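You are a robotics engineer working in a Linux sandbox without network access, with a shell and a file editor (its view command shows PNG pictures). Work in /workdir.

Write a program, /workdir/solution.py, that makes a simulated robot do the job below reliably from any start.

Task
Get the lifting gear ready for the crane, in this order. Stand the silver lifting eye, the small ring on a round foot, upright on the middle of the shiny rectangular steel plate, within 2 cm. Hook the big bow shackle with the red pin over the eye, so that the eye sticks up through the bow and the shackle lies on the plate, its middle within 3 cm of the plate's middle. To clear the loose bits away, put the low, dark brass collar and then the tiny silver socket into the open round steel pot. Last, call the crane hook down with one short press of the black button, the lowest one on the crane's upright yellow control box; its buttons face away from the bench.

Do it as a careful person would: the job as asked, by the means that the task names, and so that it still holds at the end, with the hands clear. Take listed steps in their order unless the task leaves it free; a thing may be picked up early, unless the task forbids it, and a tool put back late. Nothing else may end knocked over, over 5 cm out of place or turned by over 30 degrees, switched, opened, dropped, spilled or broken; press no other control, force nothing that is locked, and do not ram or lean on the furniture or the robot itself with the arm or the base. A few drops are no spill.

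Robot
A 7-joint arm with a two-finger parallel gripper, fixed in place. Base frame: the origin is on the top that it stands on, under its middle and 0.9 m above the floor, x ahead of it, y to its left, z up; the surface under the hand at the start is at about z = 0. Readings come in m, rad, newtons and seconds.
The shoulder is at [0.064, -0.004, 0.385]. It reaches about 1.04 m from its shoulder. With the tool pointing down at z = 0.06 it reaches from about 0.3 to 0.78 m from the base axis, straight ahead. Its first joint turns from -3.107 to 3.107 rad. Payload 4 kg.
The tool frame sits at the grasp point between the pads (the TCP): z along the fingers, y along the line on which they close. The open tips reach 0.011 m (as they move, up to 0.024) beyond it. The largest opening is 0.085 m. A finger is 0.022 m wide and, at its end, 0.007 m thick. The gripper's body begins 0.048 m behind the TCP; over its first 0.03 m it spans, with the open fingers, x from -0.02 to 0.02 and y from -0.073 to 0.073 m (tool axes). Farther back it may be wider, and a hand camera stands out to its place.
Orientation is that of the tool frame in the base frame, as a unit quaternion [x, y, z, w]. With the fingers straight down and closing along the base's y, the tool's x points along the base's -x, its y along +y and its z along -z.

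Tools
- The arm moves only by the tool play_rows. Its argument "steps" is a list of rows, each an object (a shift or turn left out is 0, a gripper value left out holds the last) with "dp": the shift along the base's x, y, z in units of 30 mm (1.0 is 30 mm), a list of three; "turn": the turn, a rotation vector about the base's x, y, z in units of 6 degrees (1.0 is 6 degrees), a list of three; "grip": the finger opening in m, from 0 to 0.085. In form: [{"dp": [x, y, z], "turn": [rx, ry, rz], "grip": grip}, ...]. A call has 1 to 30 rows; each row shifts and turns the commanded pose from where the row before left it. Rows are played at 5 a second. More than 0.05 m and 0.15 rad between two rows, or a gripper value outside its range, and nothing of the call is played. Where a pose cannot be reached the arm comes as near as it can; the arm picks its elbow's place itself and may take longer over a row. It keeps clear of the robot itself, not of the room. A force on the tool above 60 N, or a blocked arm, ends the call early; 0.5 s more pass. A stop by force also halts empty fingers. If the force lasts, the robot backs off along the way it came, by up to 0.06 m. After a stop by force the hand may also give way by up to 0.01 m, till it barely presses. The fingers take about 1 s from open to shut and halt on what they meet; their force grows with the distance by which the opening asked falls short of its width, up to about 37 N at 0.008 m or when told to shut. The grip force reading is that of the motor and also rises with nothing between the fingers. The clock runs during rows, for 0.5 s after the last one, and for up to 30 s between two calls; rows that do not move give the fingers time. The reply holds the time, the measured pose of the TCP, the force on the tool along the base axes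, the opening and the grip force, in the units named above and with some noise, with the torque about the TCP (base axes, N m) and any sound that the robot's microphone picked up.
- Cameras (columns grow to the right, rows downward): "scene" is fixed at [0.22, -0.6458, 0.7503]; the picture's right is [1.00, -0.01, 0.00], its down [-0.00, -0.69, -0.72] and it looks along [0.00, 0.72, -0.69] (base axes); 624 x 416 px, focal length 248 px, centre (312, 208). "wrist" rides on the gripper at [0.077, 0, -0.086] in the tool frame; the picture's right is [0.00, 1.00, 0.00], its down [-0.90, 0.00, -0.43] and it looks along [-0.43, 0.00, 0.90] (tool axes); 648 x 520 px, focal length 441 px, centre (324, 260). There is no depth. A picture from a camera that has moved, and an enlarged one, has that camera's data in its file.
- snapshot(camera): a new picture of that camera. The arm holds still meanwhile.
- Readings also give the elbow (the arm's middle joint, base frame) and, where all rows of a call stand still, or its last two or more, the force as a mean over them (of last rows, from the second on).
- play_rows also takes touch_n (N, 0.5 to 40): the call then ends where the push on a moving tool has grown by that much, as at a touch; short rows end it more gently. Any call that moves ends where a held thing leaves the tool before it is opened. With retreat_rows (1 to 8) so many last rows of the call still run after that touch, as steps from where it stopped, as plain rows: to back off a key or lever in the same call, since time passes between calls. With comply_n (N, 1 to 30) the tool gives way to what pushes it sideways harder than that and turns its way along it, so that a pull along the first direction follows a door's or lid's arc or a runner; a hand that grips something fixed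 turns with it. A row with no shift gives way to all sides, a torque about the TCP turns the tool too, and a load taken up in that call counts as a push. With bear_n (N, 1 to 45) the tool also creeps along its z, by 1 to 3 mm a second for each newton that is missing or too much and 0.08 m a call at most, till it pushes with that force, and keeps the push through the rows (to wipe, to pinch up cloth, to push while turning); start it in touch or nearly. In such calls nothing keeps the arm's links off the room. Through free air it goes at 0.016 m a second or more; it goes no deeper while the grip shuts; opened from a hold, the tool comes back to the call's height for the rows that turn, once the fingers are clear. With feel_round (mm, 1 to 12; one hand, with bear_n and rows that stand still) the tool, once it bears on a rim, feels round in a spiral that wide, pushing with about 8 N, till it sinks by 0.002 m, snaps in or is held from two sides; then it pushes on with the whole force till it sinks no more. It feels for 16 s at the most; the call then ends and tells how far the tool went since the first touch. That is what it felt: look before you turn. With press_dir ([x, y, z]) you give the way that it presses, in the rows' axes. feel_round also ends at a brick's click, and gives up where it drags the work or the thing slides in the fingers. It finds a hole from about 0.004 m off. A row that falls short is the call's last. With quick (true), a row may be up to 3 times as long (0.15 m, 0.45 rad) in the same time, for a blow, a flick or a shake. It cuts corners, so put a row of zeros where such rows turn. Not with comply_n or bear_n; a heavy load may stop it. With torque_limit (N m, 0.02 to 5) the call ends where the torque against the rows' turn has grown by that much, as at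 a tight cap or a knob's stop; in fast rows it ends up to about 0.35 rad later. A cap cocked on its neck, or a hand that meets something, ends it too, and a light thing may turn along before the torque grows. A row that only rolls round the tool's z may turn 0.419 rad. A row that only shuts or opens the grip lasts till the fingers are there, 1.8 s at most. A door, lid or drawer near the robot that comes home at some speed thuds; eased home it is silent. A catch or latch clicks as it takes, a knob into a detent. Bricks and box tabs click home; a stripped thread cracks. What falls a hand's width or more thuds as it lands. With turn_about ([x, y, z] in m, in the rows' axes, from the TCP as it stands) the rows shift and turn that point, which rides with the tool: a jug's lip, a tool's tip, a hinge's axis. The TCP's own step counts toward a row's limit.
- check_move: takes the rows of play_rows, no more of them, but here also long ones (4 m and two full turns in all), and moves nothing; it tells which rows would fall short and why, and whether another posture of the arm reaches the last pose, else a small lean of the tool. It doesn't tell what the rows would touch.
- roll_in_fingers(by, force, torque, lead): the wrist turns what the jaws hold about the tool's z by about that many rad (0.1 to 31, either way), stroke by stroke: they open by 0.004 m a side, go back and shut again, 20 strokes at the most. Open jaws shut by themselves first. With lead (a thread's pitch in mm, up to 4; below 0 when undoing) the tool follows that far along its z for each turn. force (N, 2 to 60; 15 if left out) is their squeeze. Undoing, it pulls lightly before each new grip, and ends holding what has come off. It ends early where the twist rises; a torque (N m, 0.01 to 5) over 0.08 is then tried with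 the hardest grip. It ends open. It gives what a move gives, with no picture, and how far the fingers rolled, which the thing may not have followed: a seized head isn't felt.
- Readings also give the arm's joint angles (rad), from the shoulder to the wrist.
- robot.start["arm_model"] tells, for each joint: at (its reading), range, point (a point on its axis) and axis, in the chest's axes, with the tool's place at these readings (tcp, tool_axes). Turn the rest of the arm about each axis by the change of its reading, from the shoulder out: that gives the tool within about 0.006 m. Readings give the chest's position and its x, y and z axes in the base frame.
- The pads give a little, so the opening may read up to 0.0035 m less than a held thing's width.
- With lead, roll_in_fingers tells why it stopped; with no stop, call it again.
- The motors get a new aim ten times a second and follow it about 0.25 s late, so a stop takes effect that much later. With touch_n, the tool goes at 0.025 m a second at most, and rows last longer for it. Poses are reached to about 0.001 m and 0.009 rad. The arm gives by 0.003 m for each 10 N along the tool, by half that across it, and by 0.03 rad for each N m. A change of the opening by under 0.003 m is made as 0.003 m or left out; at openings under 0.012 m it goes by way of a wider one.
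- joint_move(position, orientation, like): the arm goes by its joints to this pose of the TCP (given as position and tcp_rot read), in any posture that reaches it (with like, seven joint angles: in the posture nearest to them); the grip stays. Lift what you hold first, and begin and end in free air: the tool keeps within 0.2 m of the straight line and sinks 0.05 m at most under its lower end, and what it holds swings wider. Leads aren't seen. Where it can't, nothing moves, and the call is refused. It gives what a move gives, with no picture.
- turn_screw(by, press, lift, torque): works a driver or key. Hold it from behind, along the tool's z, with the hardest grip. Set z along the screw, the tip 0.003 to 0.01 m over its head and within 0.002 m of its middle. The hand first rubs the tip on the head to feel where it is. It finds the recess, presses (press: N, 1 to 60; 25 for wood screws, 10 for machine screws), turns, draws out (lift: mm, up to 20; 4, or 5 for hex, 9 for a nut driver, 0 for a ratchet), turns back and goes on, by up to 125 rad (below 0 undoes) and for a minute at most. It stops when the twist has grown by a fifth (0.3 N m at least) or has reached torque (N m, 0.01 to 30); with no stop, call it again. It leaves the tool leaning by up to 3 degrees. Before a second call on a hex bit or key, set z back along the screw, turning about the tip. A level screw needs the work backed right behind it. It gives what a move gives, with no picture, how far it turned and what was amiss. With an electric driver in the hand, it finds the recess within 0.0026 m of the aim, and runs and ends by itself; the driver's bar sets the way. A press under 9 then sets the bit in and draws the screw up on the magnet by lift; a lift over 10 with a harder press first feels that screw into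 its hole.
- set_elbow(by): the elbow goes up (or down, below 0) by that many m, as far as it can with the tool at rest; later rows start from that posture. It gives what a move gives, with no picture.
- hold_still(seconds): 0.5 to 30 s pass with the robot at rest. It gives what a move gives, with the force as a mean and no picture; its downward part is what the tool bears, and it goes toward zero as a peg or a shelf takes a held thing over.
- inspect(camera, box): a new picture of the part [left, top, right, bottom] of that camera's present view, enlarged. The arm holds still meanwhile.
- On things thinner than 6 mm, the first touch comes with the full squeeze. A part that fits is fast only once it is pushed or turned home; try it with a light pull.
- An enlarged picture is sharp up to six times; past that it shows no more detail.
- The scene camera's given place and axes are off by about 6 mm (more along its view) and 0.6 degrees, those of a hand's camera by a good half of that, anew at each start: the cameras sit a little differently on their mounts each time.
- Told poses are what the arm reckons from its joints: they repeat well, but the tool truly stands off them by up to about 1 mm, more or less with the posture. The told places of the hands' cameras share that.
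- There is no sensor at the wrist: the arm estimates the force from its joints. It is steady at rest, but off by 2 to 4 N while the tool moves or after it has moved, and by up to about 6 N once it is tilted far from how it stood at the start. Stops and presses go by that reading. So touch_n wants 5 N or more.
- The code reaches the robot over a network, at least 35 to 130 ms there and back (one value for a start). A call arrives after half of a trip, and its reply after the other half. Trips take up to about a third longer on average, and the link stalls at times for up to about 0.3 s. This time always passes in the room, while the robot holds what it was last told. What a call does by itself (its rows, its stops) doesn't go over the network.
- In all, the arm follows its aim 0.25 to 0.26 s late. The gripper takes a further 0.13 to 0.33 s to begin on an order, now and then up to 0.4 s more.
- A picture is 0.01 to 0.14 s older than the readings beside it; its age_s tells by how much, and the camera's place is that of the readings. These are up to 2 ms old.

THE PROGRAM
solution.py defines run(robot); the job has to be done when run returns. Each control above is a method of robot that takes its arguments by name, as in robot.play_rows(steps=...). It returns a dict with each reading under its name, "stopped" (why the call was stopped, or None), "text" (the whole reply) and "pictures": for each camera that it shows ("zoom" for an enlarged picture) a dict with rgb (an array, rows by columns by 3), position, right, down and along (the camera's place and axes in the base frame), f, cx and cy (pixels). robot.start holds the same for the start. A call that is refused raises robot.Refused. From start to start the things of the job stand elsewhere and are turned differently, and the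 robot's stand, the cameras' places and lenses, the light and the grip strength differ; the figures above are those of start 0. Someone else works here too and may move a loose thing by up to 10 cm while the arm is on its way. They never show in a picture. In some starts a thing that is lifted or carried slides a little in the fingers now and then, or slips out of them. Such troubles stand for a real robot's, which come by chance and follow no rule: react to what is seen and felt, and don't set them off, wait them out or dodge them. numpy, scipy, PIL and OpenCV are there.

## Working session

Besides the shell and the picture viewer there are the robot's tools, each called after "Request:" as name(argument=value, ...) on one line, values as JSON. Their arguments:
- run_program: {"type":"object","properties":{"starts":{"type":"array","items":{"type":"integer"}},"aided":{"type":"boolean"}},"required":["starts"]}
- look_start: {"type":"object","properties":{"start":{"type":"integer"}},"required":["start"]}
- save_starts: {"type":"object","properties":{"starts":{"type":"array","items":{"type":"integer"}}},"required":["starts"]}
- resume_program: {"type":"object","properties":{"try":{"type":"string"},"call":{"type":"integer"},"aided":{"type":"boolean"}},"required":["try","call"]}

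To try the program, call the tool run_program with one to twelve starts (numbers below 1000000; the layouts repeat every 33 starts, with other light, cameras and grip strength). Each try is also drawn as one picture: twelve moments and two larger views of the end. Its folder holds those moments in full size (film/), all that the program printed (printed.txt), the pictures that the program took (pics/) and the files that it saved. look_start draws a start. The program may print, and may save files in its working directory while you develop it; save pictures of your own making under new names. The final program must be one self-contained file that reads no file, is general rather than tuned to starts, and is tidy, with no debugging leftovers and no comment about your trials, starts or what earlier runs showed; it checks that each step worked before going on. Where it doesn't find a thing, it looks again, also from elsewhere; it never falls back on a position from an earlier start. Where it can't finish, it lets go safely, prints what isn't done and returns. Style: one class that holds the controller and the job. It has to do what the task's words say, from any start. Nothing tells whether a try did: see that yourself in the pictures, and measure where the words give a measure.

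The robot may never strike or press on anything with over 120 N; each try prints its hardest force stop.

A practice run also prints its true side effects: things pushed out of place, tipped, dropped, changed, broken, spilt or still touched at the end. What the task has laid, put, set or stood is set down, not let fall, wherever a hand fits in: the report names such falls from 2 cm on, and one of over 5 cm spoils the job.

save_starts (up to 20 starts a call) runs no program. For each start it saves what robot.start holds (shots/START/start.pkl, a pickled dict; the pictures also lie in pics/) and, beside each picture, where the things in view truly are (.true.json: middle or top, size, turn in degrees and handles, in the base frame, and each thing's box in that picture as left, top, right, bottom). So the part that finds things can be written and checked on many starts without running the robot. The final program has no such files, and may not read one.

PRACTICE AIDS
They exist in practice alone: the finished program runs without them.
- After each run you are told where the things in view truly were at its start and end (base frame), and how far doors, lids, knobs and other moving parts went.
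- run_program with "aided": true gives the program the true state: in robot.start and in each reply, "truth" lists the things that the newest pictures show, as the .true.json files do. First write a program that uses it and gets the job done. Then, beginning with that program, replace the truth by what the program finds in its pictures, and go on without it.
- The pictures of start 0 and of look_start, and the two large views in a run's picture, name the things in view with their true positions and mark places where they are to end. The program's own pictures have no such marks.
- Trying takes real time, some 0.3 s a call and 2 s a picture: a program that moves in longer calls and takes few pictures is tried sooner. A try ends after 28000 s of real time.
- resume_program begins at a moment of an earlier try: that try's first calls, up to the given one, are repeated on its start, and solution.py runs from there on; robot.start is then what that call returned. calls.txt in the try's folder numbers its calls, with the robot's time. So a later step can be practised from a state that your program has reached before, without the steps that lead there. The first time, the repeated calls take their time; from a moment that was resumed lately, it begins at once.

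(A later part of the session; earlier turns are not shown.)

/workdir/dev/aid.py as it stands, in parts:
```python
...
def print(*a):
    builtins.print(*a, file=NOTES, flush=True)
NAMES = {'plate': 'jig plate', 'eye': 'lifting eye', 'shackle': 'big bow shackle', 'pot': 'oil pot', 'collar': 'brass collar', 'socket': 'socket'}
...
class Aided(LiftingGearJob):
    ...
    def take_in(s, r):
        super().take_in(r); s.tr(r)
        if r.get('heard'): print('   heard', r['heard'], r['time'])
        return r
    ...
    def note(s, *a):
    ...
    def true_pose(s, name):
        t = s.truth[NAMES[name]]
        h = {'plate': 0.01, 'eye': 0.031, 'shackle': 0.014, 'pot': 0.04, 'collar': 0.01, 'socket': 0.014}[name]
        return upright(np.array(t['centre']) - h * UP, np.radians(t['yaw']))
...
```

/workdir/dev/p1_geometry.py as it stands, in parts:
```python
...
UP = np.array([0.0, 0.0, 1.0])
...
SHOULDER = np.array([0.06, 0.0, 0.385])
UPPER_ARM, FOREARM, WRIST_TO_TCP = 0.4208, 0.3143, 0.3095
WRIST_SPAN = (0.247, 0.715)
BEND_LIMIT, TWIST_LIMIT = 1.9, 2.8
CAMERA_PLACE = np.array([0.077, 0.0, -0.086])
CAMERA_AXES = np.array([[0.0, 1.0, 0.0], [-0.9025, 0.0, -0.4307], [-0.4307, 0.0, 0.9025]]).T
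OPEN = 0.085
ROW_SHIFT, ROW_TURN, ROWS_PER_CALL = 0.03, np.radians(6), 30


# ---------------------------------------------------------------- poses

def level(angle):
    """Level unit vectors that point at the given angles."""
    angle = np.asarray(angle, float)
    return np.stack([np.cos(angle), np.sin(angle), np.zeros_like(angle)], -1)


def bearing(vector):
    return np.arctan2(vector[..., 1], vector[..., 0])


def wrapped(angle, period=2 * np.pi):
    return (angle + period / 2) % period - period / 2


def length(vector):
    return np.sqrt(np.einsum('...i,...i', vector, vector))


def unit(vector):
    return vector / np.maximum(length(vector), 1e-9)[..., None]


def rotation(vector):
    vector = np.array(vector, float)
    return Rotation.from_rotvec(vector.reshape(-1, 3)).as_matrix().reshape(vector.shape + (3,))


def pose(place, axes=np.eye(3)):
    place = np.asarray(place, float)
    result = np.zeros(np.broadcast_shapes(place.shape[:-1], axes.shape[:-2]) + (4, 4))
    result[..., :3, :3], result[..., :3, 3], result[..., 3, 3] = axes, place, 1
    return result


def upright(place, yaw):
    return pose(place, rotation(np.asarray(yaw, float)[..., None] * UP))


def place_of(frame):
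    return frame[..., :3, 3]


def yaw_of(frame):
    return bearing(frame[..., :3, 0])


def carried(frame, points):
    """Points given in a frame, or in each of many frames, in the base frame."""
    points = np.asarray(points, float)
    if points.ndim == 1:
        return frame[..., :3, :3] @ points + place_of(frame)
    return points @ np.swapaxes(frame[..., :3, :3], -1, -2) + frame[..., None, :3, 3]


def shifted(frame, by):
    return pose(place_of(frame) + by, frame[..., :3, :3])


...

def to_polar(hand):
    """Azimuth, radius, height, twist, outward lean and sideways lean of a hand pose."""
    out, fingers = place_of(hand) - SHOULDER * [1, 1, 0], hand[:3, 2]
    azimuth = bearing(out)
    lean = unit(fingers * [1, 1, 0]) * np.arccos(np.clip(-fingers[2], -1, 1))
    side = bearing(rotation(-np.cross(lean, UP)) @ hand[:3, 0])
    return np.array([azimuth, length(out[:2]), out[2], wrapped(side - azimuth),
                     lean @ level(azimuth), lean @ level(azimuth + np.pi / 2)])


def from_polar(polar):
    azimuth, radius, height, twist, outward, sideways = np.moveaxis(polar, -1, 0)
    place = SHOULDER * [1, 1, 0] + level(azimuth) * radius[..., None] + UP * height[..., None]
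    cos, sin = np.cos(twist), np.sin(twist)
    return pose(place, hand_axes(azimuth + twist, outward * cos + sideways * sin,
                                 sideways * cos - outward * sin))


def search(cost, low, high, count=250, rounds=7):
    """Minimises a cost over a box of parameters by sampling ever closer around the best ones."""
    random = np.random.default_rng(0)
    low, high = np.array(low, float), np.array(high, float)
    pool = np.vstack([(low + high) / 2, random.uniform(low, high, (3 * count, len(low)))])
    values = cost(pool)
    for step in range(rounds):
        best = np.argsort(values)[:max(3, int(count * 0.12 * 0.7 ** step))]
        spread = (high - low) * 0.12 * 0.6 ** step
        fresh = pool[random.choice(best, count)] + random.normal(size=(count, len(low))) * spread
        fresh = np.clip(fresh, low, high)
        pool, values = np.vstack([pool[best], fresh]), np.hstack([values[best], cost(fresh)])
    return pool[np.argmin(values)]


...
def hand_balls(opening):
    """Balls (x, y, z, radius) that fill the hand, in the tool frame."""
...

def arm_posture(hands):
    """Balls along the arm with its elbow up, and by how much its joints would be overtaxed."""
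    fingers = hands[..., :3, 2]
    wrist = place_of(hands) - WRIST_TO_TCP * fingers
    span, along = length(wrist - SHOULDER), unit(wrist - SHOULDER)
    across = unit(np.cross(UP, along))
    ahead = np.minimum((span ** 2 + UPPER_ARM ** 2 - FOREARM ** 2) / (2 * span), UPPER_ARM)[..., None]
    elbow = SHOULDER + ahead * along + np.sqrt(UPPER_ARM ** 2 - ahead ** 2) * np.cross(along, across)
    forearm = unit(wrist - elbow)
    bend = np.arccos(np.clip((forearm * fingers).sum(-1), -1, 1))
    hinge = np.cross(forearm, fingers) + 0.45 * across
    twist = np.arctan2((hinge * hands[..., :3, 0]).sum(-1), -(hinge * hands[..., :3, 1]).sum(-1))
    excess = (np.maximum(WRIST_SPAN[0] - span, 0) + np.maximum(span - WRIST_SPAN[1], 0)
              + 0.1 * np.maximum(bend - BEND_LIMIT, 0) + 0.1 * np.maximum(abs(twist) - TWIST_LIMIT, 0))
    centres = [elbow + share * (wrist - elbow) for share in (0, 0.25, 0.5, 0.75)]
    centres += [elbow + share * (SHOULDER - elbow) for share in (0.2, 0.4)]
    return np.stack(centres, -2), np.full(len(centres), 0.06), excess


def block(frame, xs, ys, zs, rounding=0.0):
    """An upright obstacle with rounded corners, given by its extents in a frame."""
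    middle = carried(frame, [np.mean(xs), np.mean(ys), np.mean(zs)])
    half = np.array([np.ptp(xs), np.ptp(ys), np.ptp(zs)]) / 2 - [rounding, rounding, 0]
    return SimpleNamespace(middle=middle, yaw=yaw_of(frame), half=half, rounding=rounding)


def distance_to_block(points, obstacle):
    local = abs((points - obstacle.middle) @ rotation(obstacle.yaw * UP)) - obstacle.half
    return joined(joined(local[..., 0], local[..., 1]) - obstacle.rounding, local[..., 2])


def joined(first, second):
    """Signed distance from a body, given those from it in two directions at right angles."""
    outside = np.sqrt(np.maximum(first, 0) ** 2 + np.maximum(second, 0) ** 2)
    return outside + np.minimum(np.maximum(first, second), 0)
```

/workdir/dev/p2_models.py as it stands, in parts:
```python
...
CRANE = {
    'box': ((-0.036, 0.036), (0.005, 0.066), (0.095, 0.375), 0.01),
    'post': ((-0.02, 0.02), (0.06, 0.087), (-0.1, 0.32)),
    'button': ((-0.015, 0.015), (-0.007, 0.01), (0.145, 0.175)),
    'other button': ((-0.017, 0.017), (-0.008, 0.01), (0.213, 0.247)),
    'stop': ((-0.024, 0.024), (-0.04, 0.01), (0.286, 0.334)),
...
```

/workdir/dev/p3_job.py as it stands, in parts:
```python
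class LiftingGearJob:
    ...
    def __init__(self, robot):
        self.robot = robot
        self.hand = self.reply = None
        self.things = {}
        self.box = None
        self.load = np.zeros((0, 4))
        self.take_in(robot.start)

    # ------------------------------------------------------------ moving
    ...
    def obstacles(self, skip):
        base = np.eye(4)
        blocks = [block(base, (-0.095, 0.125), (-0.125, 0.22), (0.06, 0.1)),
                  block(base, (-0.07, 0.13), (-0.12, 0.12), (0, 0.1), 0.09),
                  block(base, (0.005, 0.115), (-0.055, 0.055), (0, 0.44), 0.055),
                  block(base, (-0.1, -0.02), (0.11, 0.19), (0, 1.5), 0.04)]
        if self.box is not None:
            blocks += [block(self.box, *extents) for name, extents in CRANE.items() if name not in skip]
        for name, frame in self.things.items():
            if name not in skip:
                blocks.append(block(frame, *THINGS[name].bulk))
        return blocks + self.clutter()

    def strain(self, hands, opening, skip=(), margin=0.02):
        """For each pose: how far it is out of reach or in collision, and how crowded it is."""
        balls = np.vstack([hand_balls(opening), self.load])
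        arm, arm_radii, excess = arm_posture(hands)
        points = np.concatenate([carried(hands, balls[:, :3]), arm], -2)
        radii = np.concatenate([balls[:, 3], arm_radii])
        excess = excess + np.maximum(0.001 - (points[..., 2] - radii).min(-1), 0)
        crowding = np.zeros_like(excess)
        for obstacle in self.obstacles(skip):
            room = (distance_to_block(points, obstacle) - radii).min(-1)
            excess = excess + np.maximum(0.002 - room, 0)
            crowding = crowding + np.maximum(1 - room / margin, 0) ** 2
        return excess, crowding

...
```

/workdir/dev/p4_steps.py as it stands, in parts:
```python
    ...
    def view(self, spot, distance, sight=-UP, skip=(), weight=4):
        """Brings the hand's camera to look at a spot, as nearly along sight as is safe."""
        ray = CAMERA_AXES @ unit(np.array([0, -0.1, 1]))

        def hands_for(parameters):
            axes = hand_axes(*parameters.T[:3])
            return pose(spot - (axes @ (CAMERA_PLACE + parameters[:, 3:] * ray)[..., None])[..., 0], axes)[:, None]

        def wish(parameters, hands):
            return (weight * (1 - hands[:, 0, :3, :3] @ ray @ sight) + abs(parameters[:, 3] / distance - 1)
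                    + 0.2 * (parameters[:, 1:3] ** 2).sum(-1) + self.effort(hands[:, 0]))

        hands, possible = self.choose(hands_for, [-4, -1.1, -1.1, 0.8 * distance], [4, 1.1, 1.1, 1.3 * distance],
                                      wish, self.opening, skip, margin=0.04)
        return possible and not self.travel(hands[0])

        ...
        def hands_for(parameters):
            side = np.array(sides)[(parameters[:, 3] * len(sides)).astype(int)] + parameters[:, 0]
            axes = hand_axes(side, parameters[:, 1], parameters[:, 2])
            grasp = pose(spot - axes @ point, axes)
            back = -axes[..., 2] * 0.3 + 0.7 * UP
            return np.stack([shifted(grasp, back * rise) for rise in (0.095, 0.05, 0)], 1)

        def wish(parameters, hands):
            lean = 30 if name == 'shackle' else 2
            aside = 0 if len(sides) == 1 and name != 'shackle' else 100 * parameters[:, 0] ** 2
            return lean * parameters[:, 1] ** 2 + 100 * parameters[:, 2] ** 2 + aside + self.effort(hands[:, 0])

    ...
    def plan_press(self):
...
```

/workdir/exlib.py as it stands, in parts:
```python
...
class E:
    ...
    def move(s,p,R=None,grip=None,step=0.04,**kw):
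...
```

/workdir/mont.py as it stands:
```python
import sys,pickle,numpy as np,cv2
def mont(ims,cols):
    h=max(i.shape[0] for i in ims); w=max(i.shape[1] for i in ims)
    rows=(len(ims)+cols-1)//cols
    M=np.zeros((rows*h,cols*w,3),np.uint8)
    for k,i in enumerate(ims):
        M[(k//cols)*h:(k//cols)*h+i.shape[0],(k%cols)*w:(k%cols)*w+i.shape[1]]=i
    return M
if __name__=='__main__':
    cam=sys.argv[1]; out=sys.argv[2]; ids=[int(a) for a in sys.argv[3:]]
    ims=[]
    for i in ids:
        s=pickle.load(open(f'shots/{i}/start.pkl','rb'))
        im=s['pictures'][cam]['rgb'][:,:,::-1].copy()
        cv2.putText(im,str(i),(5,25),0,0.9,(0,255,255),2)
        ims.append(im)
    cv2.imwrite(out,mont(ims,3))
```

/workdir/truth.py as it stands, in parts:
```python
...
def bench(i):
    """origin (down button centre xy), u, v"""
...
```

```bash
cd /workdir/dev && python - <<'E'
s=open('p1_geometry.py').read()
a=s.index("def arm_posture"); b=s.index("def block(")
s=s[:a]+'''def arm_at(model, angles):
    """For each set of joint angles: the joints' places, their axes and the hand's pose."""
    frame, places, axes = pose(np.zeros((len(angles), 3)) + model.chest), [], []
    for point, axis, change in zip(model.points, model.axes, (angles - model.angles).T):
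        places.append(carried(frame, point))
        axes.append(frame[:, :3, :3] @ axis)
        turn = rotation(change[:, None] * axis)
        frame = frame @ pose(point - turn @ point, turn)
    return np.stack(places, 1), np.stack(axes, 1), frame @ model.hand


def postures(model, angles, hands):
    """The joint angles and places that the arm passes through when it follows each row of poses."""
    all_angles, all_places = [], []
    places, axes, hand = arm_at(model, angles)
    for goal in np.moveaxis(hands, 1, 0):
        effect = np.concatenate([np.cross(axes, place_of(hand)[:, None] - places), axes], -1)
        turn = np.cross(hand[:, :3, :3], goal[:, :3, :3], axis=1).sum(-1) / 2
        error = np.concatenate([place_of(goal) - place_of(hand), turn], -1)[..., None]
        change = effect @ np.linalg.solve(np.swapaxes(effect, 1, 2) @ effect + 2e-5 * np.eye(6), error)
        angles = angles + np.clip(change[..., 0], -0.7, 0.7)
        places, axes, hand = arm_at(model, angles)
        all_angles.append(angles)
        all_places.append(places)
    return np.stack(all_angles, 1), np.stack(all_places, 1)


'''+s[b:]
s=s.replace("UPPER_ARM, FOREARM, WRIST_TO_TCP = 0.4208, 0.3143, 0.3095\nWRIST_SPAN = (0.247, 0.715)\nBEND_LIMIT, TWIST_LIMIT = 1.9, 2.8\n","WRIST_TO_TCP = 0.3095\nWRIST_SPAN = (0.247, 0.715)\nJOINT_MARGINS = np.array([0.1, 0.1, 0.1, 0.0, 0.15, 0.08, 0.15])\nARM_RADIUS = 0.06\n")
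a=s.index("def to_polar"); b=s.index("def from_polar")
s=s[:a]+'''def to_polar(hands):
    """Azimuth, radius, height, twist, outward lean and sideways lean of hand poses."""
    out, fingers = place_of(hands) - SHOULDER * [1, 1, 0], hands[..., :3, 2]
    azimuth = bearing(out)
    lean = unit(fingers * [1, 1, 0]) * np.arccos(np.clip(-fingers[..., 2:], -1, 1))
    side = yaw_of(rotation(-np.cross(lean, UP)) @ hands[..., :3, :3])
    return np.stack([azimuth, length(out[..., :2]), out[..., 2], wrapped(side - azimuth),
                     (lean * level(azimuth)).sum(-1), (lean * level(azimuth + np.pi / 2)).sum(-1)], -1)


'''+s[b:]
s=s.replace("def search(",'''def between(starts, ends, count):
    """Hand poses at even steps from each start (left out) to its end, both given in polar form."""
    share = np.linspace(0, 1, count + 1)[1:, None]
    return from_polar(starts[..., None, :] + share * (ends - starts)[..., None, :])


def search(''')
open('p1_geometry.py','w').write(s)

s=open('p3_job.py').read()
s=s.replace("""        self.take_in(robot.start)
""","""        told = {key: np.array(value) for key, value in robot.start['arm_model'].items()}
        self.arm = SimpleNamespace(angles=told['at'], limits=told['range'].T, points=told['point'], axes=told['axis'],
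                                   hand=pose(told['tcp'], told['tool_axes'].T), chest=robot.start['chest position'])
        self.take_in(robot.start)
""")
s=s.replace("(-0.095, 0.125), (-0.125, 0.22), (0.06, 0.1)","(-0.103, 0.133), (-0.133, 0.228), (0.05, 0.106)")
a=s.index("    def strain(")
s=s[:a]+'''    def strain(self, hands, angles, places, opening, skip=(), margin=0.02):
        """For each pose: how far it is out of reach or in collision, and how crowded it is."""
        balls = np.vstack([hand_balls(opening), self.load])
        shoulder, elbow, wrist = (places[..., joint, None, :] for joint in (1, 3, 5))
        shares = np.array([[0], [0.25], [0.5], [0.75]])
        points = np.concatenate([carried(hands, balls[:, :3]), elbow + shares * (wrist - elbow),
                                 elbow + 0.7 * shares[1:] * (shoulder - elbow)], -2)
        radii = np.concatenate([balls[:, 3], np.full(7, ARM_RADIUS)])
        span = length(place_of(hands) - WRIST_TO_TCP * hands[..., :3, 2] - SHOULDER)
        allowed = np.clip(angles, self.arm.limits[0] + JOINT_MARGINS, self.arm.limits[1] - JOINT_MARGINS)
        excess = abs(span - np.clip(span, *WRIST_SPAN)) + 0.1 * abs(angles - allowed).sum(-1)
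        excess += np.maximum(0.001 - (points[..., 2] - radii).min(-1), 0)
        crowding = np.zeros_like(excess)
        for obstacle in self.obstacles(skip):
            room = (obstacle(points) - radii).min(-1)
            excess += np.maximum(0.002 - room, 0)
            crowding += np.maximum(1 - room / margin, 0) ** 2
        return excess, crowding

    def present(self):
        """The hand's pose in polar form, its twist counted as the wrist is wound, and the joint angles."""
        polar, angles = to_polar(self.hand), np.array(self.reply['joint angles'])
        wound = angles[2] * np.cos(angles[3]) + angles[4] * np.cos(angles[5]) + angles[6]
        polar[3] = wound + wrapped(polar[3] - wound)
        return polar, angles

    def choose(self, hands_for, low, high, wish, opening, skip=(), margin=0.02):
        """The best of a family of moves, or None; hands_for(parameters) lists the poses of each move."""
        start, start_angles = self.present()

        def rate(parameters):
            hands = hands_for(parameters)
            first = to_polar(hands[:, 0])
            way = np.concatenate([between(start, first, 10), hands], 1)
            angles, places = postures(self.arm, np.tile(start_angles, (len(hands), 1)), way)
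            excess, crowding = self.strain(hands, angles[:, 10:], places[:, 10:], opening, skip, margin)
            effort = 0.25 * length((first - start) * POLAR_WEIGHTS)
            return 2000 * excess.max(-1) + crowding.max(-1) + effort + wish(parameters, hands), excess.max()

        best = search(lambda parameters: rate(parameters)[0], low, high)[None]
        return hands_for(best)[0] if rate(best)[1] < 0.001 else None

    def route(self, goal):
        """Corners, in polar form, of a clear way to a pose; None if none is found."""
        random = np.random.default_rng(0)
        (start, angles), end = self.present(), to_polar(goal)
        angles = angles[None]
        stuck = self.strain(self.hand[None], angles, arm_at(self.arm, angles)[0], self.opening)[0][0]

        def legs(starts, ends, angles, pardon):
            hands = between(starts, ends, 24)
            angles, places = postures(self.arm, angles, hands)
            excess, crowding = self.strain(hands, angles, places, self.opening, margin=0.04)
            burden = 1 + 6 * crowding.mean(-1)
            if len(self.load):
                height = carried(hands, self.load[:, :3])[..., 2].min(-1)
                burden += (6 * height + 300 * np.maximum(CARRY_HEIGHT - height, 0)).mean(-1)
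            cost = (length((ends - starts) * POLAR_WEIGHTS) + 0.02) * burden
            clear = (excess.max(-1) < pardon + 0.0015) & (excess[:, -1] < 0.0015)
            return np.where(clear, cost, np.inf), angles[:, -1]

        ways, costs = start[None, None], np.zeros(1)
        best, least = [start, end], legs(start[None], end[None], angles, stuck)[0][0]
        if least < 1.3 * length((end - start) * POLAR_WEIGHTS) + 0.05:
            return best
        for corners in range(1, 7):
            parents = random.integers(len(ways), size=160)
            last = ways[parents, -1]
            scatter = random.normal(size=last.shape) * random.uniform(0.2, 1, (len(last), 1)) ** 2
            fresh = last + random.uniform(0, 1, (len(last), 1)) * (end - last) + scatter * POLAR_SCATTER
            cost, reached = legs(last, fresh, angles[parents], stuck if ways.shape[1] == 1 else 0)
            keep = np.isfinite(cost)
            if not keep.any():
                continue
            ways = np.concatenate([ways[parents], fresh[:, None]], 1)[keep]
            costs, angles = (costs[parents] + cost)[keep], reached[keep]
            totals = costs + legs(ways[:, -1], end[None], angles, 0)[0]
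            if totals.min() < least:
                best, least = [*ways[totals.argmin()], end], totals.min()
            if least < 2 * length((end - start) * POLAR_WEIGHTS) + 0.4 * corners:
                break
        return best if np.isfinite(least) else None

    def travel(self, goal):
        """Goes to a pose in free air; tells whether the hand arrived."""
        corners = self.route(goal)
        if corners is None:
            self.note('travel', 'NO ROUTE', 9.0, goal)
            return False
        hands = np.concatenate([[self.hand]] + [between(*leg, 200) for leg in zip(corners, corners[1:])])
        axes = Rotation.from_matrix(hands[:, :3, :3])
        shift, turn = (0.02, 0.09) if len(self.load) else (0.035, 0.125)
        strides = np.maximum(length(np.diff(place_of(hands), axis=0)) / shift,
                             (axes[1:] * axes[:-1].inv()).magnitude() / turn)
        covered = np.cumsum(strides)
        paces = np.concatenate([[0.4], np.ones(int(covered[-1]) + 1), [0.4]]).cumsum()
        marks = np.searchsorted(covered, paces / paces[-1] * covered[-1] - 1e-9)
        stopped = self.follow(hands[1:][marks])
        self.note('travel', stopped, float(len(corners)), goal)
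        return not stopped and length(place_of(self.hand) - place_of(goal)) < 0.015
'''
open('p3_job.py','w').write(s)

s=open('p1_geometry.py').read()
a=s.index("def block("); b=s.index("def joined")
s=s[:a]+'''def block(frame, xs, ys, zs, rounding=0.0):
    """An upright obstacle with rounded corners, as a function that gives the distance from it."""
    middle = carried(frame, [np.mean(xs), np.mean(ys), np.mean(zs)])
    half = np.array([np.ptp(xs), np.ptp(ys), np.ptp(zs)]) / 2 - [rounding, rounding, 0]

    def distance(points):
        local = abs((points - middle) @ frame[:3, :3]) - half
        return joined(joined(local[..., 0], local[..., 1]) - rounding, local[..., 2])

    return distance


'''+s[b:]
s=s.replace("OPEN = 0.085\n","OPEN = 0.085\nCARRY_HEIGHT = 0.04\nPOLAR_WEIGHTS = np.array([0.5, 1, 1, 0.12, 0.25, 0.25])\nPOLAR_SCATTER = np.array([0.35, 0.18, 0.12, 0.6, 0.45, 0.45])\n")
open('p1_geometry.py','w').write(s)

s=open('p4_steps.py').read()
s=s.replace(" + self.effort(hands[:, 0])","")
s=s.replace("""        hands, possible = self.choose(hands_for, [-4, -1.1, -1.1, 0.8 * distance], [4, 1.1, 1.1, 1.3 * distance],
                                      wish, self.opening, skip, margin=0.04)
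        return possible and not self.travel(hands[0])""","""        hands = self.choose(hands_for, [-4, -1.1, -1.1, 0.8 * distance], [4, 1.1, 1.1, 1.3 * distance],
                            wish, self.opening, skip, margin=0.05)
        return hands is not None and self.travel(hands[0])""")
open('p4_steps.py','w').write(s)
E
cat p1_geometry.py p2_models.py p3_job.py p4_steps.py aid.py > ../solution.py; cd ..; cat > off.py <<'E'
import pickle,numpy as np,solution as S,time
from types import SimpleNamespace
def mock(st,l):
    start=pickle.load(open(f'shots/{st%33}/start.pkl','rb'))
    j=S.Aided(SimpleNamespace(start=start)); j.box=l['box']; j.truth=l['known']
    j.things={n:j.true_pose(n) for n in S.NAMES if S.NAMES[n] in j.truth}
    def follow(h,**k):
        q=np.array(j.reply['joint angles'])[None]; a,p=S.postures(j.arm,q,np.concatenate([h,h[-1:]])[None])
        j.trace=(h,a[0,:-1],p[0,:-1]); j.hand=h[-1]; j.reply=dict(j.reply,**{'joint angles':a[0,-1].tolist()})
    j.follow=follow; j.note=lambda *a:None
    return j
E
python - <<'E'
from off import *
for st in (5,13,1,0):
    L=pickle.load(open(f'runs/010_start{st}/log.pkl','rb')); l=[l for l in L if l['tag']!='button'][-1]; j=mock(st,l)
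    t=time.time(); ok=j.travel(l['hand']); t1=time.time()-t; j.reply['opening']=0
    S.CRANE['hook']=((-0.26, 0.0), (0.01, 0.12), (0.6, 1.5)); t=time.time(); hands=j.plan_press(); t2=time.time()-t;S.CRANE['hook']=((-0.26, 0.0), (0.01, 0.12), (0.7, 1.5))
    t=time.time(); ok2=j.travel(hands[0]); print(st,ok,ok2,np.round([t1,t2,time.time()-t],1),np.round(hands[-1][:3,2]@j.box[:3,:3],2),len(j.trace[0]))
    inv=np.linalg.inv(j.box); h,a,p=j.trace
    if st in (5,):
      for k in range(1,len(h),6): print('  tcp',np.round(S.carried(inv,h[k,:3,3]),2),'wrist',np.round(S.carried(inv,p[k,5]),2),'elbow',np.round(S.carried(inv,p[k,3]),2))
    print('  min room',min((o(np.concatenate([S.carried(h,S.hand_balls(0)[:,:3]),p[:,[3,5]]],1))-np.r_[S.hand_balls(0)[:,3],0.06,0.06]).min() for o in j.obstacles(())).round(3))
E
```

```text
5 True False [0.4 0.3 0.9] [ 0.47  0.84 -0.28] 25
  tcp [0.05 0.13 0.4 ] wrist [0.05 0.14 0.71] elbow [-0.21  0.31  0.76]
  tcp [0.14 0.18 0.36] wrist [0.11 0.2  0.67] elbow [-0.17  0.31  0.74]
  tcp [0.23 0.17 0.31] wrist [0.18 0.19 0.61] elbow [-0.11  0.28  0.69]
  tcp [0.32 0.16 0.25] wrist [0.25 0.19 0.55] elbow [-0.05  0.25  0.62]
  min room -0.028
13 True True [0.3 0.3 0.6] [ 0.52  0.81 -0.27] 33
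  min room 0.009
1 True True [0.  0.3 0.3] [ 0.87  0.36 -0.33] 20
  min room 0.031
0 True True [0.  0.3 0.2] [ 0.8   0.52 -0.29] 28
  min room 0.027
```

```bash
cd /workdir/dev && python - <<'E'
s=open('p3_job.py').read()
s=s.replace("""            cost, reached = legs(last, fresh""","""            if corners > 1 or not np.isfinite(least):
                fresh[::2, 1:] = random.uniform(*TUCKED, (len(last) // 2, 5))
                fresh[::2, 0] += random.normal(size=len(last) // 2) * 0.3
            cost, reached = legs(last, fresh""")
s=s.replace("random = np.random.default_rng(0)\n        (start","random = self.random\n        (start")
s=s.replace("        self.box = None\n","        self.box = None\n        self.random = np.random.default_rng(0)\n",1)
s=s.replace("range(1, 7)","range(1, 10)")
open('p3_job.py','w').write(s)
s=open('p1_geometry.py').read()
s=s.replace("POLAR_SCATTER =","TUCKED = ([0.2, 0.12, -1, -0.2, -0.3], [0.4, 0.3, 1, 0.2, 0.3])\nPOLAR_SCATTER =")
open('p1_geometry.py','w').write(s)
E
cat p1_geometry.py p2_models.py p3_job.py p4_steps.py aid.py > ../solution.py; cd ..; python - <<'E'
from off import *
for st in (5,13,10):
  for seed in range(5):
    L=pickle.load(open(f'runs/010_start{st}/log.pkl','rb')); l=[l for l in L if l['tag']!='button'][-1]; j=mock(st,l); j.random=np.random.default_rng(seed)
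    ok=j.travel(l['hand']); j.reply['opening']=0
    S.CRANE['hook']=((-0.26, 0.0), (0.01, 0.12), (0.6, 1.5)); hands=j.plan_press(); S.CRANE['hook']=((-0.26, 0.0), (0.01, 0.12), (0.7, 1.5))
    t=time.time(); ok2=j.travel(hands[0]); h,a,p=j.trace; inv=np.linalg.inv(j.box)
    print(st,ok,ok2,np.round(time.time()-t,1),len(h),'room',min((o(np.concatenate([S.carried(h,S.hand_balls(0)[:,:3]),p[:,[3,5]]],1))-np.r_[S.hand_balls(0)[:,3],0.06,0.06]).min() for o in j.obstacles(())).round(3),'elbow end',np.round(S.carried(inv,p[-1,3]),2))
E
```

```text
5 True True 0.8 63 room 0.036 elbow end [-0.3  -0.11  0.4 ]
5 True True 0.7 42 room 0.021 elbow end [-0.3  -0.11  0.4 ]
5 True True 1.3 91 room 0.024 elbow end [-0.29 -0.11  0.41]
5 True True 0.3 40 room 0.032 elbow end [-0.3  -0.11  0.4 ]
5 True True 1.0 71 room 0.044 elbow end [-0.29 -0.11  0.4 ]
13 True True 0.3 40 room 0.046 elbow end [-0.33 -0.11  0.4 ]
13 True True 0.3 35 room 0.039 elbow end [-0.34 -0.12  0.39]
13 True True 0.3 39 room 0.043 elbow end [-0.36 -0.12  0.37]
13 True True 0.3 43 room 0.047 elbow end [-0.35 -0.12  0.38]
13 True True 0.3 38 room 0.042 elbow end [-0.36 -0.12  0.37]
10 True True 0.3 33 room 0.017 elbow end [-0.36 -0.12  0.38]
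10 True True 0.3 42 room 0.025 elbow end [-0.33 -0.11  0.4 ]
10 True True 0.3 35 room 0.047 elbow end [-0.35 -0.12  0.39]
10 True True 0.3 36 room 0.056 elbow end [-0.35 -0.12  0.39]
10 True True 0.3 40 room 0.039 elbow end [-0.36 -0.12  0.38]
```

```bash
cd /workdir && cat > data.py <<'E'
import pickle,glob,numpy as np,cv2
from mont import mont
NAMES = {'plate': 'jig plate', 'eye': 'lifting eye', 'shackle': 'big bow shackle', 'pot': 'oil pot', 'collar': 'brass collar', 'socket': 'socket'}
def logs(pat='runs/01[0]_*'):
    for d in sorted(glob.glob(pat)):
        try: yield d.split('/')[-1],pickle.load(open(d+'/log.pkl','rb'))
        except FileNotFoundError: pass
E
python - <<'E'
from data import *
rows={k:[] for k in ['survey_z_socket','hover_z_socket','survey_z_eye','hover_z_eye','survey_z_collar','look_z_pot']}
for d,L in logs():
    for k in rows:
        a,b=k.split('_z_')
        c=[l for l in L if l['tag'].startswith(a) and l['tag'].endswith('_z_'+b)]
        if c: 
            im=c[0]['pic']['rgb'][:,64:584,::-1]
            m={'survey_z_socket':140,'survey_z_collar':120,'survey_z_eye':70}.get(k,0)
            rows[k].append(cv2.resize(im[m:520-m,m:520-m],(150,150),interpolation=cv2.INTER_AREA))
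cv2.imwrite('view/m.png',np.vstack([mont((r+[r[0]*0]*12)[:12],12) for r in rows.values()]))
E
```

```text
(no output)
```

View /workdir/view/m.png

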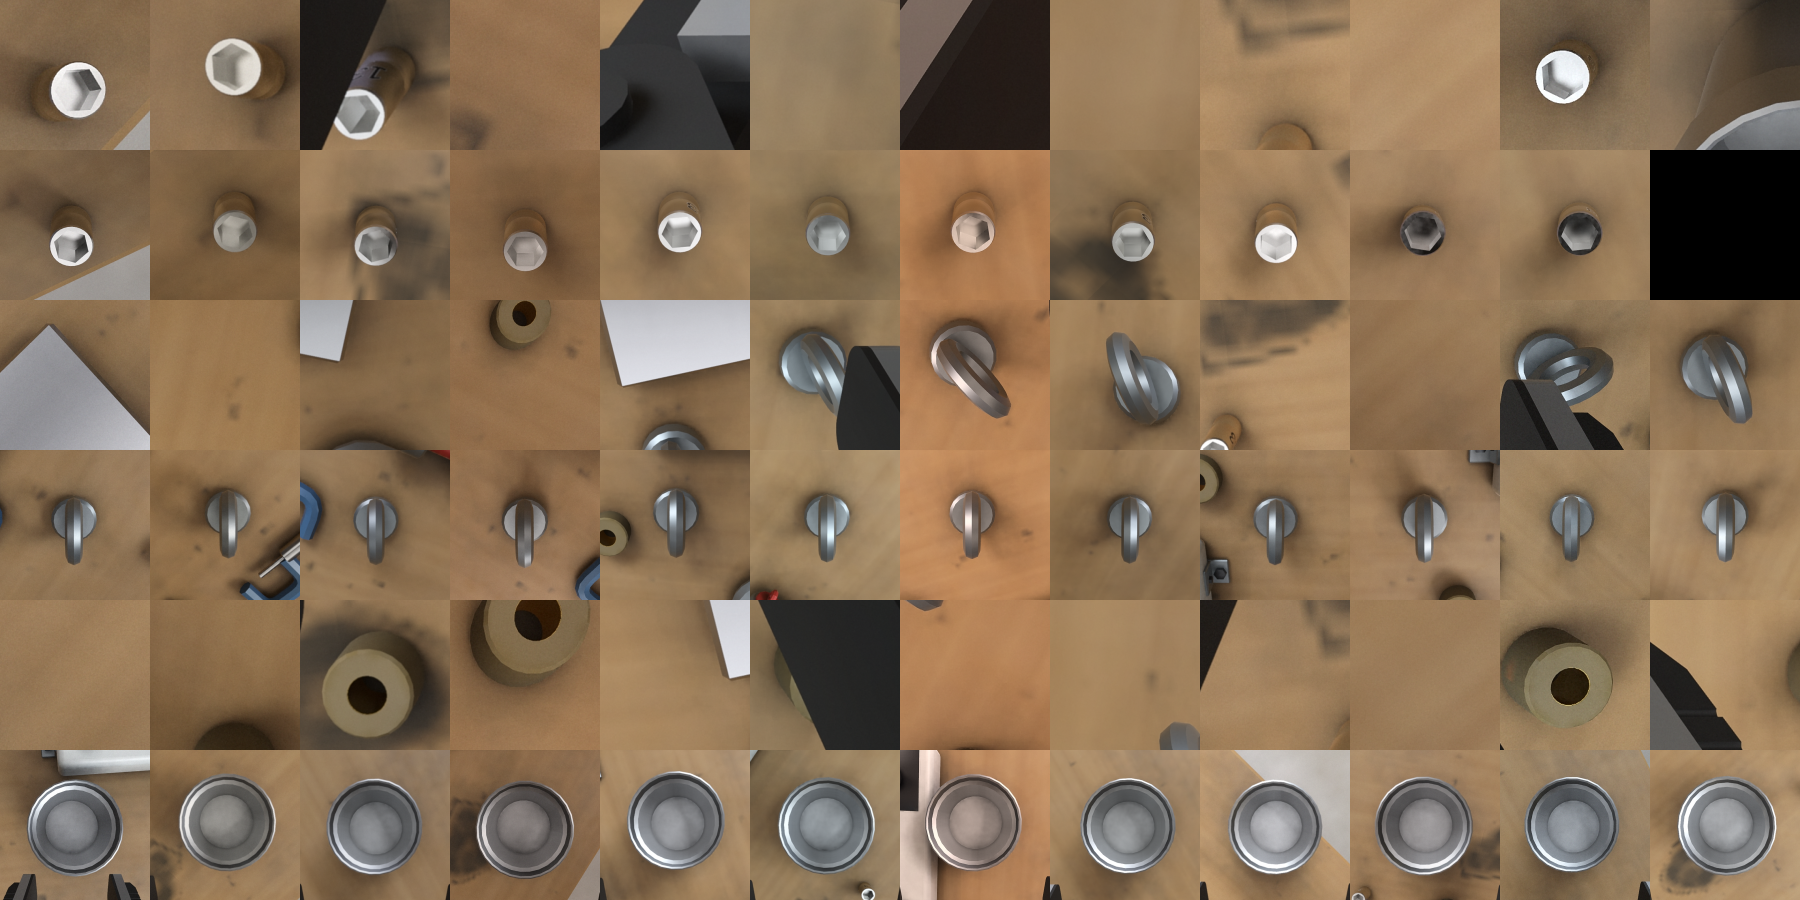

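```bash
cd /workdir/dev && cat > p2_models.py <<'E'


# ---------------------------------------------------------------- shapes

def skin(rings):
    """Triangles, in metres, that join successive closed rings of points given in millimetres."""
    rings = np.array(rings, float) / 1000
    lower, upper = rings[:-1], rings[1:]
    lower_next, upper_next = np.roll(lower, -1, 1), np.roll(upper, -1, 1)
    triangles = np.concatenate([np.stack([lower, lower_next, upper_next], -2),
                                np.stack([lower, upper_next, upper], -2)]).reshape(-1, 3, 3)
    return triangles[length(face_normals(triangles)) > 0.5]


def face_normals(mesh):
    normals = np.cross(mesh[:, 1] - mesh[:, 0], mesh[:, 2] - mesh[:, 0])
    return unit(normals * 1e6)


def turned(profile, frame=np.eye(4), sides=24):
    """A body of revolution about a frame's z, from its profile of (radius, height)."""
    circle = level(np.arange(sides) * 2 * np.pi / sides)
    return carried(frame, skin([radius * circle + height * UP for radius, height in profile]))


def bar(path, width):
    """An eight-sided bar bent along a level path of (x, y)."""
    path = np.column_stack([path, np.zeros(len(path))])
    left = np.cross(UP, unit(np.gradient(path, axis=0)))
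    angles = (np.arange(8)[:, None] + 0.5) * np.pi / 4
    return skin([middle + 0.541 * width * (np.cos(angles) * side + np.sin(angles) * UP)
                 for middle, side in zip(path, left)])


def slab(xs, ys, zs):
    corners = np.array([(xs[0], ys[0], 0), (xs[1], ys[0], 0), (xs[1], ys[1], 0), (xs[0], ys[1], 0)])
    middle = np.zeros((4, 3)) + corners.mean(0)
    return skin([middle + zs[0] * UP, corners + zs[0] * UP, corners + zs[1] * UP, middle + zs[1] * UP])


def on_edge(place, angle=np.pi / 2):
    """A frame tipped about its x, so that its z points toward -y."""
    return pose(place, rotation([angle, 0, 0]))


def shackle_mesh():
    half = [(-52, 24), (-30, 26), (-10, 29), (6, 34), (22, 37), (34, 33), (43, 24), (50, 13)]
    bow = bar([(x, -y) for x, y in half] + [(53, 0)] + half[::-1], 17)
    across = on_edge([-0.063, 0, 0])
    ears = [turned([(0, y - 9.7), (16, y - 9.7), (16, y + 9.7), (0, y + 9.7)], across, 16) for y in (-24.3, 24.3)]
    pin = turned([(9, -15), (9, 15)], across, 16)
    return carried(pose([0, 0, 0.0125], rotation([0, 0.055, 0])), np.concatenate([bow, pin] + ears))


def eye_mesh():
    ring = bar(18.5 * level(np.linspace(0, 2.2 * np.pi, 23) + 1.4 * np.pi)[:, :2], 13)
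    foot = turned([(0, 0), (20, 0), (20, 10), (0, 10)])
    return np.concatenate([foot, carried(on_edge([0, 0, 0.037]), ring)])


def shape(*meshes, spacing=0.003, rests=(), width=0.0, rounding=0.0):
    """A body with its edges cut into short pieces.

    rests: the ways it can lie, each with the turn after which it looks the same.
    width: the opening that holds it.
    """
    mesh = np.concatenate(meshes)
    starts, ends = mesh.reshape(-1, 3), np.roll(mesh, -1, 1).reshape(-1, 3)
    _, first, twins = np.unique(np.round((starts + ends) * 1e5 + 0.123), axis=0,
                                return_index=True, return_inverse=True)
    second = np.zeros_like(first)
    second[twins.ravel()] = np.arange(len(starts))
    faces = face_normals(mesh)[np.stack([first, second], 1) // 3]
    folds = (faces[:, 0] * faces[:, 1]).sum(-1)
    spans = (ends - starts)[first]
    pieces = np.ceil(length(spans) / spacing).astype(int) * (folds < 0.9999)
    edge = np.repeat(np.arange(len(first)), pieces)
    share = np.concatenate([(np.arange(count) + 0.5) / count for count in pieces if count])
    directions = np.array(np.meshgrid(*[[-1.0, 0.01, 1.0]] * 3)).reshape(3, -1)
    return SimpleNamespace(
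        mesh=mesh, points=starts[first][edge] + share[:, None] * spans[edge], spans=spans[edge] / pieces[edge, None],
        faces=faces[edge], sharp=folds[edge] < 0.5, hull=starts[np.unique((starts @ directions).argmax(0))],
        middle=(starts.min(0) + starts.max(0)) / 2, size=np.ptp(starts, axis=0),
        rests=rests, width=width, rounding=rounding)


STANDING = np.eye(4)
THINGS = {
    'plate': shape(slab((-100, 100), (-70, 70), (0, 20)), spacing=0.008, rests=[(STANDING, np.pi)]),
    'pot': shape(turned([(0, 0), (35, 0), (45, 65), (49.5, 65), (49.5, 80), (47, 80), (47, 65), (42, 65),
                         (32, 6), (0, 6)]), spacing=0.007, rests=[(STANDING, 0)], rounding=0.049),
    'shackle': shape(shackle_mesh(), spacing=0.006, rests=[(STANDING, 2 * np.pi)], width=0.076, rounding=0.02),
    'eye': shape(eye_mesh(), rests=[(STANDING, np.pi), (on_edge([0, 0.03, 0.0225], 1.815), 2 * np.pi)],
                 width=0.013, rounding=0.019),
    'collar': shape(turned([(8, 0), (18, 0), (18, 20), (8, 20), (8, 0)]),
                    rests=[(STANDING, 0), (on_edge([0, 0.01, 0.017]), np.pi)], width=0.034, rounding=0.017),
    'socket': shape(turned([(7, 0), (9, 0), (9, 28), (7, 28), (7, 0)]), spacing=0.002,
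                    rests=[(STANDING, 0), (on_edge([0, 0.014, 0.009]), np.pi)], width=0.018, rounding=0.008),
}
PLATE_TOP = 0.02
PADS = shape(*[slab((-11, 11), ys, (-26.5, 11)) for ys in ((-49.5, -42.5), (42.5, 49.5))], spacing=0.002)

# The crane, in the frame of its control box: x along the bench's edge, y onto the bench.
CRANE = {
    'box': ((-0.036, 0.036), (0.005, 0.066), (0.095, 0.375), 0.01),
    'post': ((-0.02, 0.02), (0.06, 0.087), (-0.1, 0.32)),
    'button': ((-0.015, 0.015), (-0.007, 0.01), (0.145, 0.175)),
    'other button': ((-0.017, 0.017), (-0.008, 0.01), (0.213, 0.247)),
    'stop': ((-0.024, 0.024), (-0.04, 0.01), (0.286, 0.334)),
    'cable': ((-0.03, 0.03), (-0.5, 0.05), (0.34, 0.9)),
    'hook': ((-0.26, 0.0), (0.01, 0.12), (0.7, 1.5)),
}
BUTTON = np.array([0.0, -0.006, 0.16])
E
cat > p2_vision.py <<'E'


# ---------------------------------------------------------------- pictures

def picture_from(told, correction=np.zeros(3)):
    """A picture with its camera; the correction shifts the camera along its own axes."""
    axes = np.column_stack([told['right'], told['down'], told['along']])
    return SimpleNamespace(
        rgb=told['rgb'], logs=np.log(told['rgb'].astype(np.float32) + 12), axes=axes,
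        place=told['position'] + axes @ correction, focus=told['f'], centre=np.array([told['cx'], told['cy']]) - 0.5,
        size=np.array(told['rgb'].shape[1::-1]), clear=np.ones(told['rgb'].shape[:2], np.uint8), fields={})


def pixels_of(picture, points):
    seen = (points - picture.place) @ picture.axes
    return picture.centre + picture.focus * seen[..., :2] / np.maximum(seen[..., 2:], 0.01)


def points_at(picture, pixels, height):
    """Where the rays through these pixels reach a height."""
    flat = (np.asarray(pixels, float) - picture.centre) / picture.focus
    rays = flat @ picture.axes[:, :2].T + picture.axes[:, 2]
    return picture.place + rays * (height - picture.place[2]) / rays[..., 2:]


def zoom_at(picture, point):
    """Pixels per metre at a point."""
    return picture.focus / max((point - picture.place) @ picture.axes[:, 2], 0.01)


def sample(image, pixels):
    """An image's values at any array of pixels; 0 outside it."""
    flat = pixels.reshape(-1, 2).astype(np.float32)
    rows = np.vstack([flat, np.zeros((-len(flat) % 512, 2), np.float32)]).reshape(-1, 512, 2)
    values = cv2.remap(image, rows, None, cv2.INTER_LINEAR).reshape(-1, *image.shape[2:])
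    return values[:len(flat)].reshape(pixels.shape[:-1] + image.shape[2:])


def cover(picture, points, radius):
    """Marks what lies behind the hull of some balls as hidden."""
    if ((points - picture.place) @ picture.axes[:, 2]).min() > 0.02:
        hull = cv2.convexHull(pixels_of(picture, points).astype(np.int32))
        cv2.fillConvexPoly(picture.clear, hull, 0)
        cv2.polylines(picture.clear, [hull], True, 0, int(2 * radius * zoom_at(picture, points.mean(0))) + 1)


def edge_field(picture, blur):
    """The edges at a blur (in pixels): cosine and sine of twice their angle, and what is in view."""
    octave = max(0, round(2 * np.log2(blur)))
    if octave not in picture.fields:
        size = np.maximum(picture.size / 2 ** (max(octave - 1, 0) / 2), 8).astype(int)
        sigma = 2 ** (min(octave, 1) / 2)
        smooth = cv2.GaussianBlur(cv2.resize(picture.logs, size, interpolation=cv2.INTER_AREA), None, sigma)
        right, down = (cv2.Scharr(smooth, cv2.CV_32F, *way) * (sigma / 32) for way in ((1, 0), (0, 1)))
        xx, xy, yy = (right * right).sum(-1), (right * down).sum(-1), (down * down).sum(-1)
        clear = cv2.erode(cv2.resize(picture.clear, size, interpolation=cv2.INTER_NEAREST), np.ones((5, 5)))
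        field = np.dstack([xx - yy, 2 * xy]) / (xx + yy + EDGE_CONTRAST ** 2)[..., None]
        field = np.dstack([cv2.GaussianBlur(field, None, 0.6 * sigma), np.ones_like(xx)]) * clear[..., None]
        picture.fields[octave] = field, size / picture.size
    return picture.fields[octave]


def outline(picture, body, frame, screens=()):
    """Points on the edges that a body shows to the camera, with the edges' directions and weights."""
    camera = carried(np.linalg.inv(frame), picture.place)
    facing = np.einsum('efi,ei->ef', body.faces, body.points - camera) > 0
    rim = facing[:, 0] != facing[:, 1]
    chosen = np.flatnonzero(rim | body.sharp)
    corners = np.concatenate([body.mesh] + [carried(np.linalg.inv(frame), mesh) for mesh in screens]) - camera
    rays = body.points[chosen] - camera
    sides = [rays @ np.cross(corners[:, k], corners[:, k - 1]).T for k in range(3)]
    normals = np.cross(corners[:, 1] - corners[:, 0], corners[:, 2] - corners[:, 0])
    depths = (normals * corners[:, 0]).sum(-1) / (rays @ normals.T + 1e-20)
    hit = (sides[0] * sides[1] > 0) & (sides[0] * sides[2] > 0) & (depths > 0)
    chosen = chosen[~(hit & (depths < 1 - 0.002 / length(rays)[:, None])).any(1)]
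    points = body.points[chosen]
    steps = np.diff(pixels_of(picture, carried(frame, np.stack([points, points + body.spans[chosen]]))), axis=0)[0]
    weights = length(steps) * np.where(rim[chosen], 1, 0.6)
    doubled = 2 * bearing(steps) + np.pi
    return points, np.column_stack([np.cos(doubled), np.sin(doubled)]), weights / (weights.sum() + 1e-9)


def agreement(picture, edges, frames, blur):
    """How well the picture bears out these edges at each pose: about 1 if fully, 0 by chance."""
    points, directions, weights = edges
    field, scale = edge_field(picture, blur)
    found = sample(field, (pixels_of(picture, carried(frames, points)) + 0.5) * scale - 0.5)
    score = found[..., 0] @ (directions[:, 0] * weights) + found[..., 1] @ (directions[:, 1] * weights)
    return score / np.maximum(found[..., 2] @ weights * 0.85 + 0.15, 0.6)


def fit(pictures, body, frame, play, blurs, axes=np.eye(3), screens=()):
    """Shifts and turns a body, by at most play along and about the axes, onto its edges in the pictures."""
    play = np.array(play, float)
    for blur in blurs:
        middle = carried(frame, body.middle)
        views = [(picture, outline(picture, body, frame, screens), blur * zoom_at(picture, middle))
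                 for picture in pictures]

        def moved(changes):
            return pose(middle + changes[..., :3] @ axes.T, rotation(changes[..., 3:] @ axes.T)) @ pose(-middle) @ frame

        def cost(changes):
            frames = moved(changes)
            return -np.mean([agreement(picture, edges, frames, pixels) for picture, edges, pixels in views], 0)

        best = search(cost, -play, play, count=25 * np.count_nonzero(play), rounds=5)
        score, frame, play = -cost(best[None])[0], moved(best), play * 0.4
    return frame, score


def scan(picture, body, rest, period, places, step):
    """The best turn of a resting body at each of many places, with its score."""
    yaws = np.arange(0, period + 1e-6, 2.2 * step / body.size.max())
    scores = np.zeros((len(places), len(yaws)))
    tile = np.unique(np.floor(places / (0.004 / body.size[2] + 0.05)), axis=0, return_inverse=True)[1].ravel()
    for members in (np.flatnonzero(tile == index) for index in np.unique(tile)):
        middle = places[members].mean(0)
        blur = 0.6 * step * zoom_at(picture, middle)
        for column, turn in enumerate(upright(np.zeros(3), yaws) @ rest):
            points, directions, weights = outline(picture, body, shifted(turn, middle))
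            few = slice(None, None, len(points) // 70 + 1)
            edges = points[few], directions[few], weights[few] / (weights[few].sum() + 1e-9)
            scores[members, column] = agreement(picture, edges, shifted(turn, places[members]), blur)
    return yaws[scores.argmax(1)], scores.max(1)


EDGE_CONTRAST = 0.025
E
cat > ../vis.py <<'E'
import numpy as np,cv2,pickle,glob,time,types
S=types.ModuleType('S'); exec(''.join(open('/workdir/dev/'+f).read() for f in ['p1_geometry.py','p2_models.py','p2_vision.py']),S.__dict__)
from data import *
H={'plate': 0.01, 'eye': 0.031, 'shackle': 0.014, 'pot': 0.04, 'collar': 0.01, 'socket': 0.014}
def true_pose(l,name):
    t=l['known'][NAMES[name]]; return S.upright(np.array(t['centre'])-H[name]*S.UP,np.radians(t['yaw']))
def draw(pic,body,frame,im=None,col=(0,255,0),r=1):
    im=pic.rgb[:,:,::-1].copy() if im is None else im
    for p in S.pixels_of(pic,S.carried(frame,S.outline(pic,body,frame)[0])): cv2.circle(im,(int(p[0]*8),int(p[1]*8)),8*r,col,-1,cv2.LINE_AA,3)
    return im
def crop(pic,im,body,frame,out=450,m=0.62):
    c=S.carried(frame,body.middle); q=S.pixels_of(pic,c); w=body.size.max()*m*S.zoom_at(pic,c); k=out/2/w
    M=np.array([[k,0,out/2-k*q[0]],[0,k,out/2-k*q[1]]]); res=cv2.warpAffine(im,M,(out,out),flags=cv2.INTER_CUBIC)
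    for p in S.pixels_of(pic,S.carried(frame,S.outline(pic,body,frame)[0])):
        p=M@np.r_[p,1]; cv2.circle(res,(int(p[0]*8),int(p[1]*8)),9,(0,255,0),-1,cv2.LINE_AA,3)
    return res
E
cd .. && python - <<'E'
from vis import *
L={l['tag']:l for l in pickle.load(open('runs/004_start11/log.pkl','rb'))}
ims=[]
for name,suffix in [('eye','az'),('eye','bz'),('shackle','az'),('shackle','bz'),('pot','bz'),('pot','az'),('collar','bz'),('socket','bz')]:
    l=L[NAMES[name]+suffix]; l['known']={t['name']:t for t in l['truth']}
    pic=S.picture_from(l['pic']); b=S.THINGS[name]; t=time.time()
    f,s=S.fit([pic],b,true_pose(l,name),[0.006,0.006,0,0,0,0.1],[0.002,0.001,0.0005]); print(name,round(s,2),np.round((f-true_pose(l,name))[:3,3]*1000,1),round(time.time()-t,2))
    ims.append(crop(pic,pic.rgb[:,:,::-1],b,f))
cv2.imwrite('view/m.png',mont(ims,4))
E
```

```text
eye 0.76 [1.8 1.8 0. ] 0.03
eye 0.76 [0.3 2.1 0. ] 0.03
shackle 0.82 [1.5 0.7 0. ] 0.05
shackle 0.58 [ 3.7  3.5 -0. ] 0.06
pot 0.65 [-0.8  1.4  0. ] 0.05
pot 0.7 [0.1 2.5 0. ] 0.05
collar 0.81 [1.4 3.4 0. ] 0.02
socket 0.76 [3.8 1.5 0. ] 0.02
```

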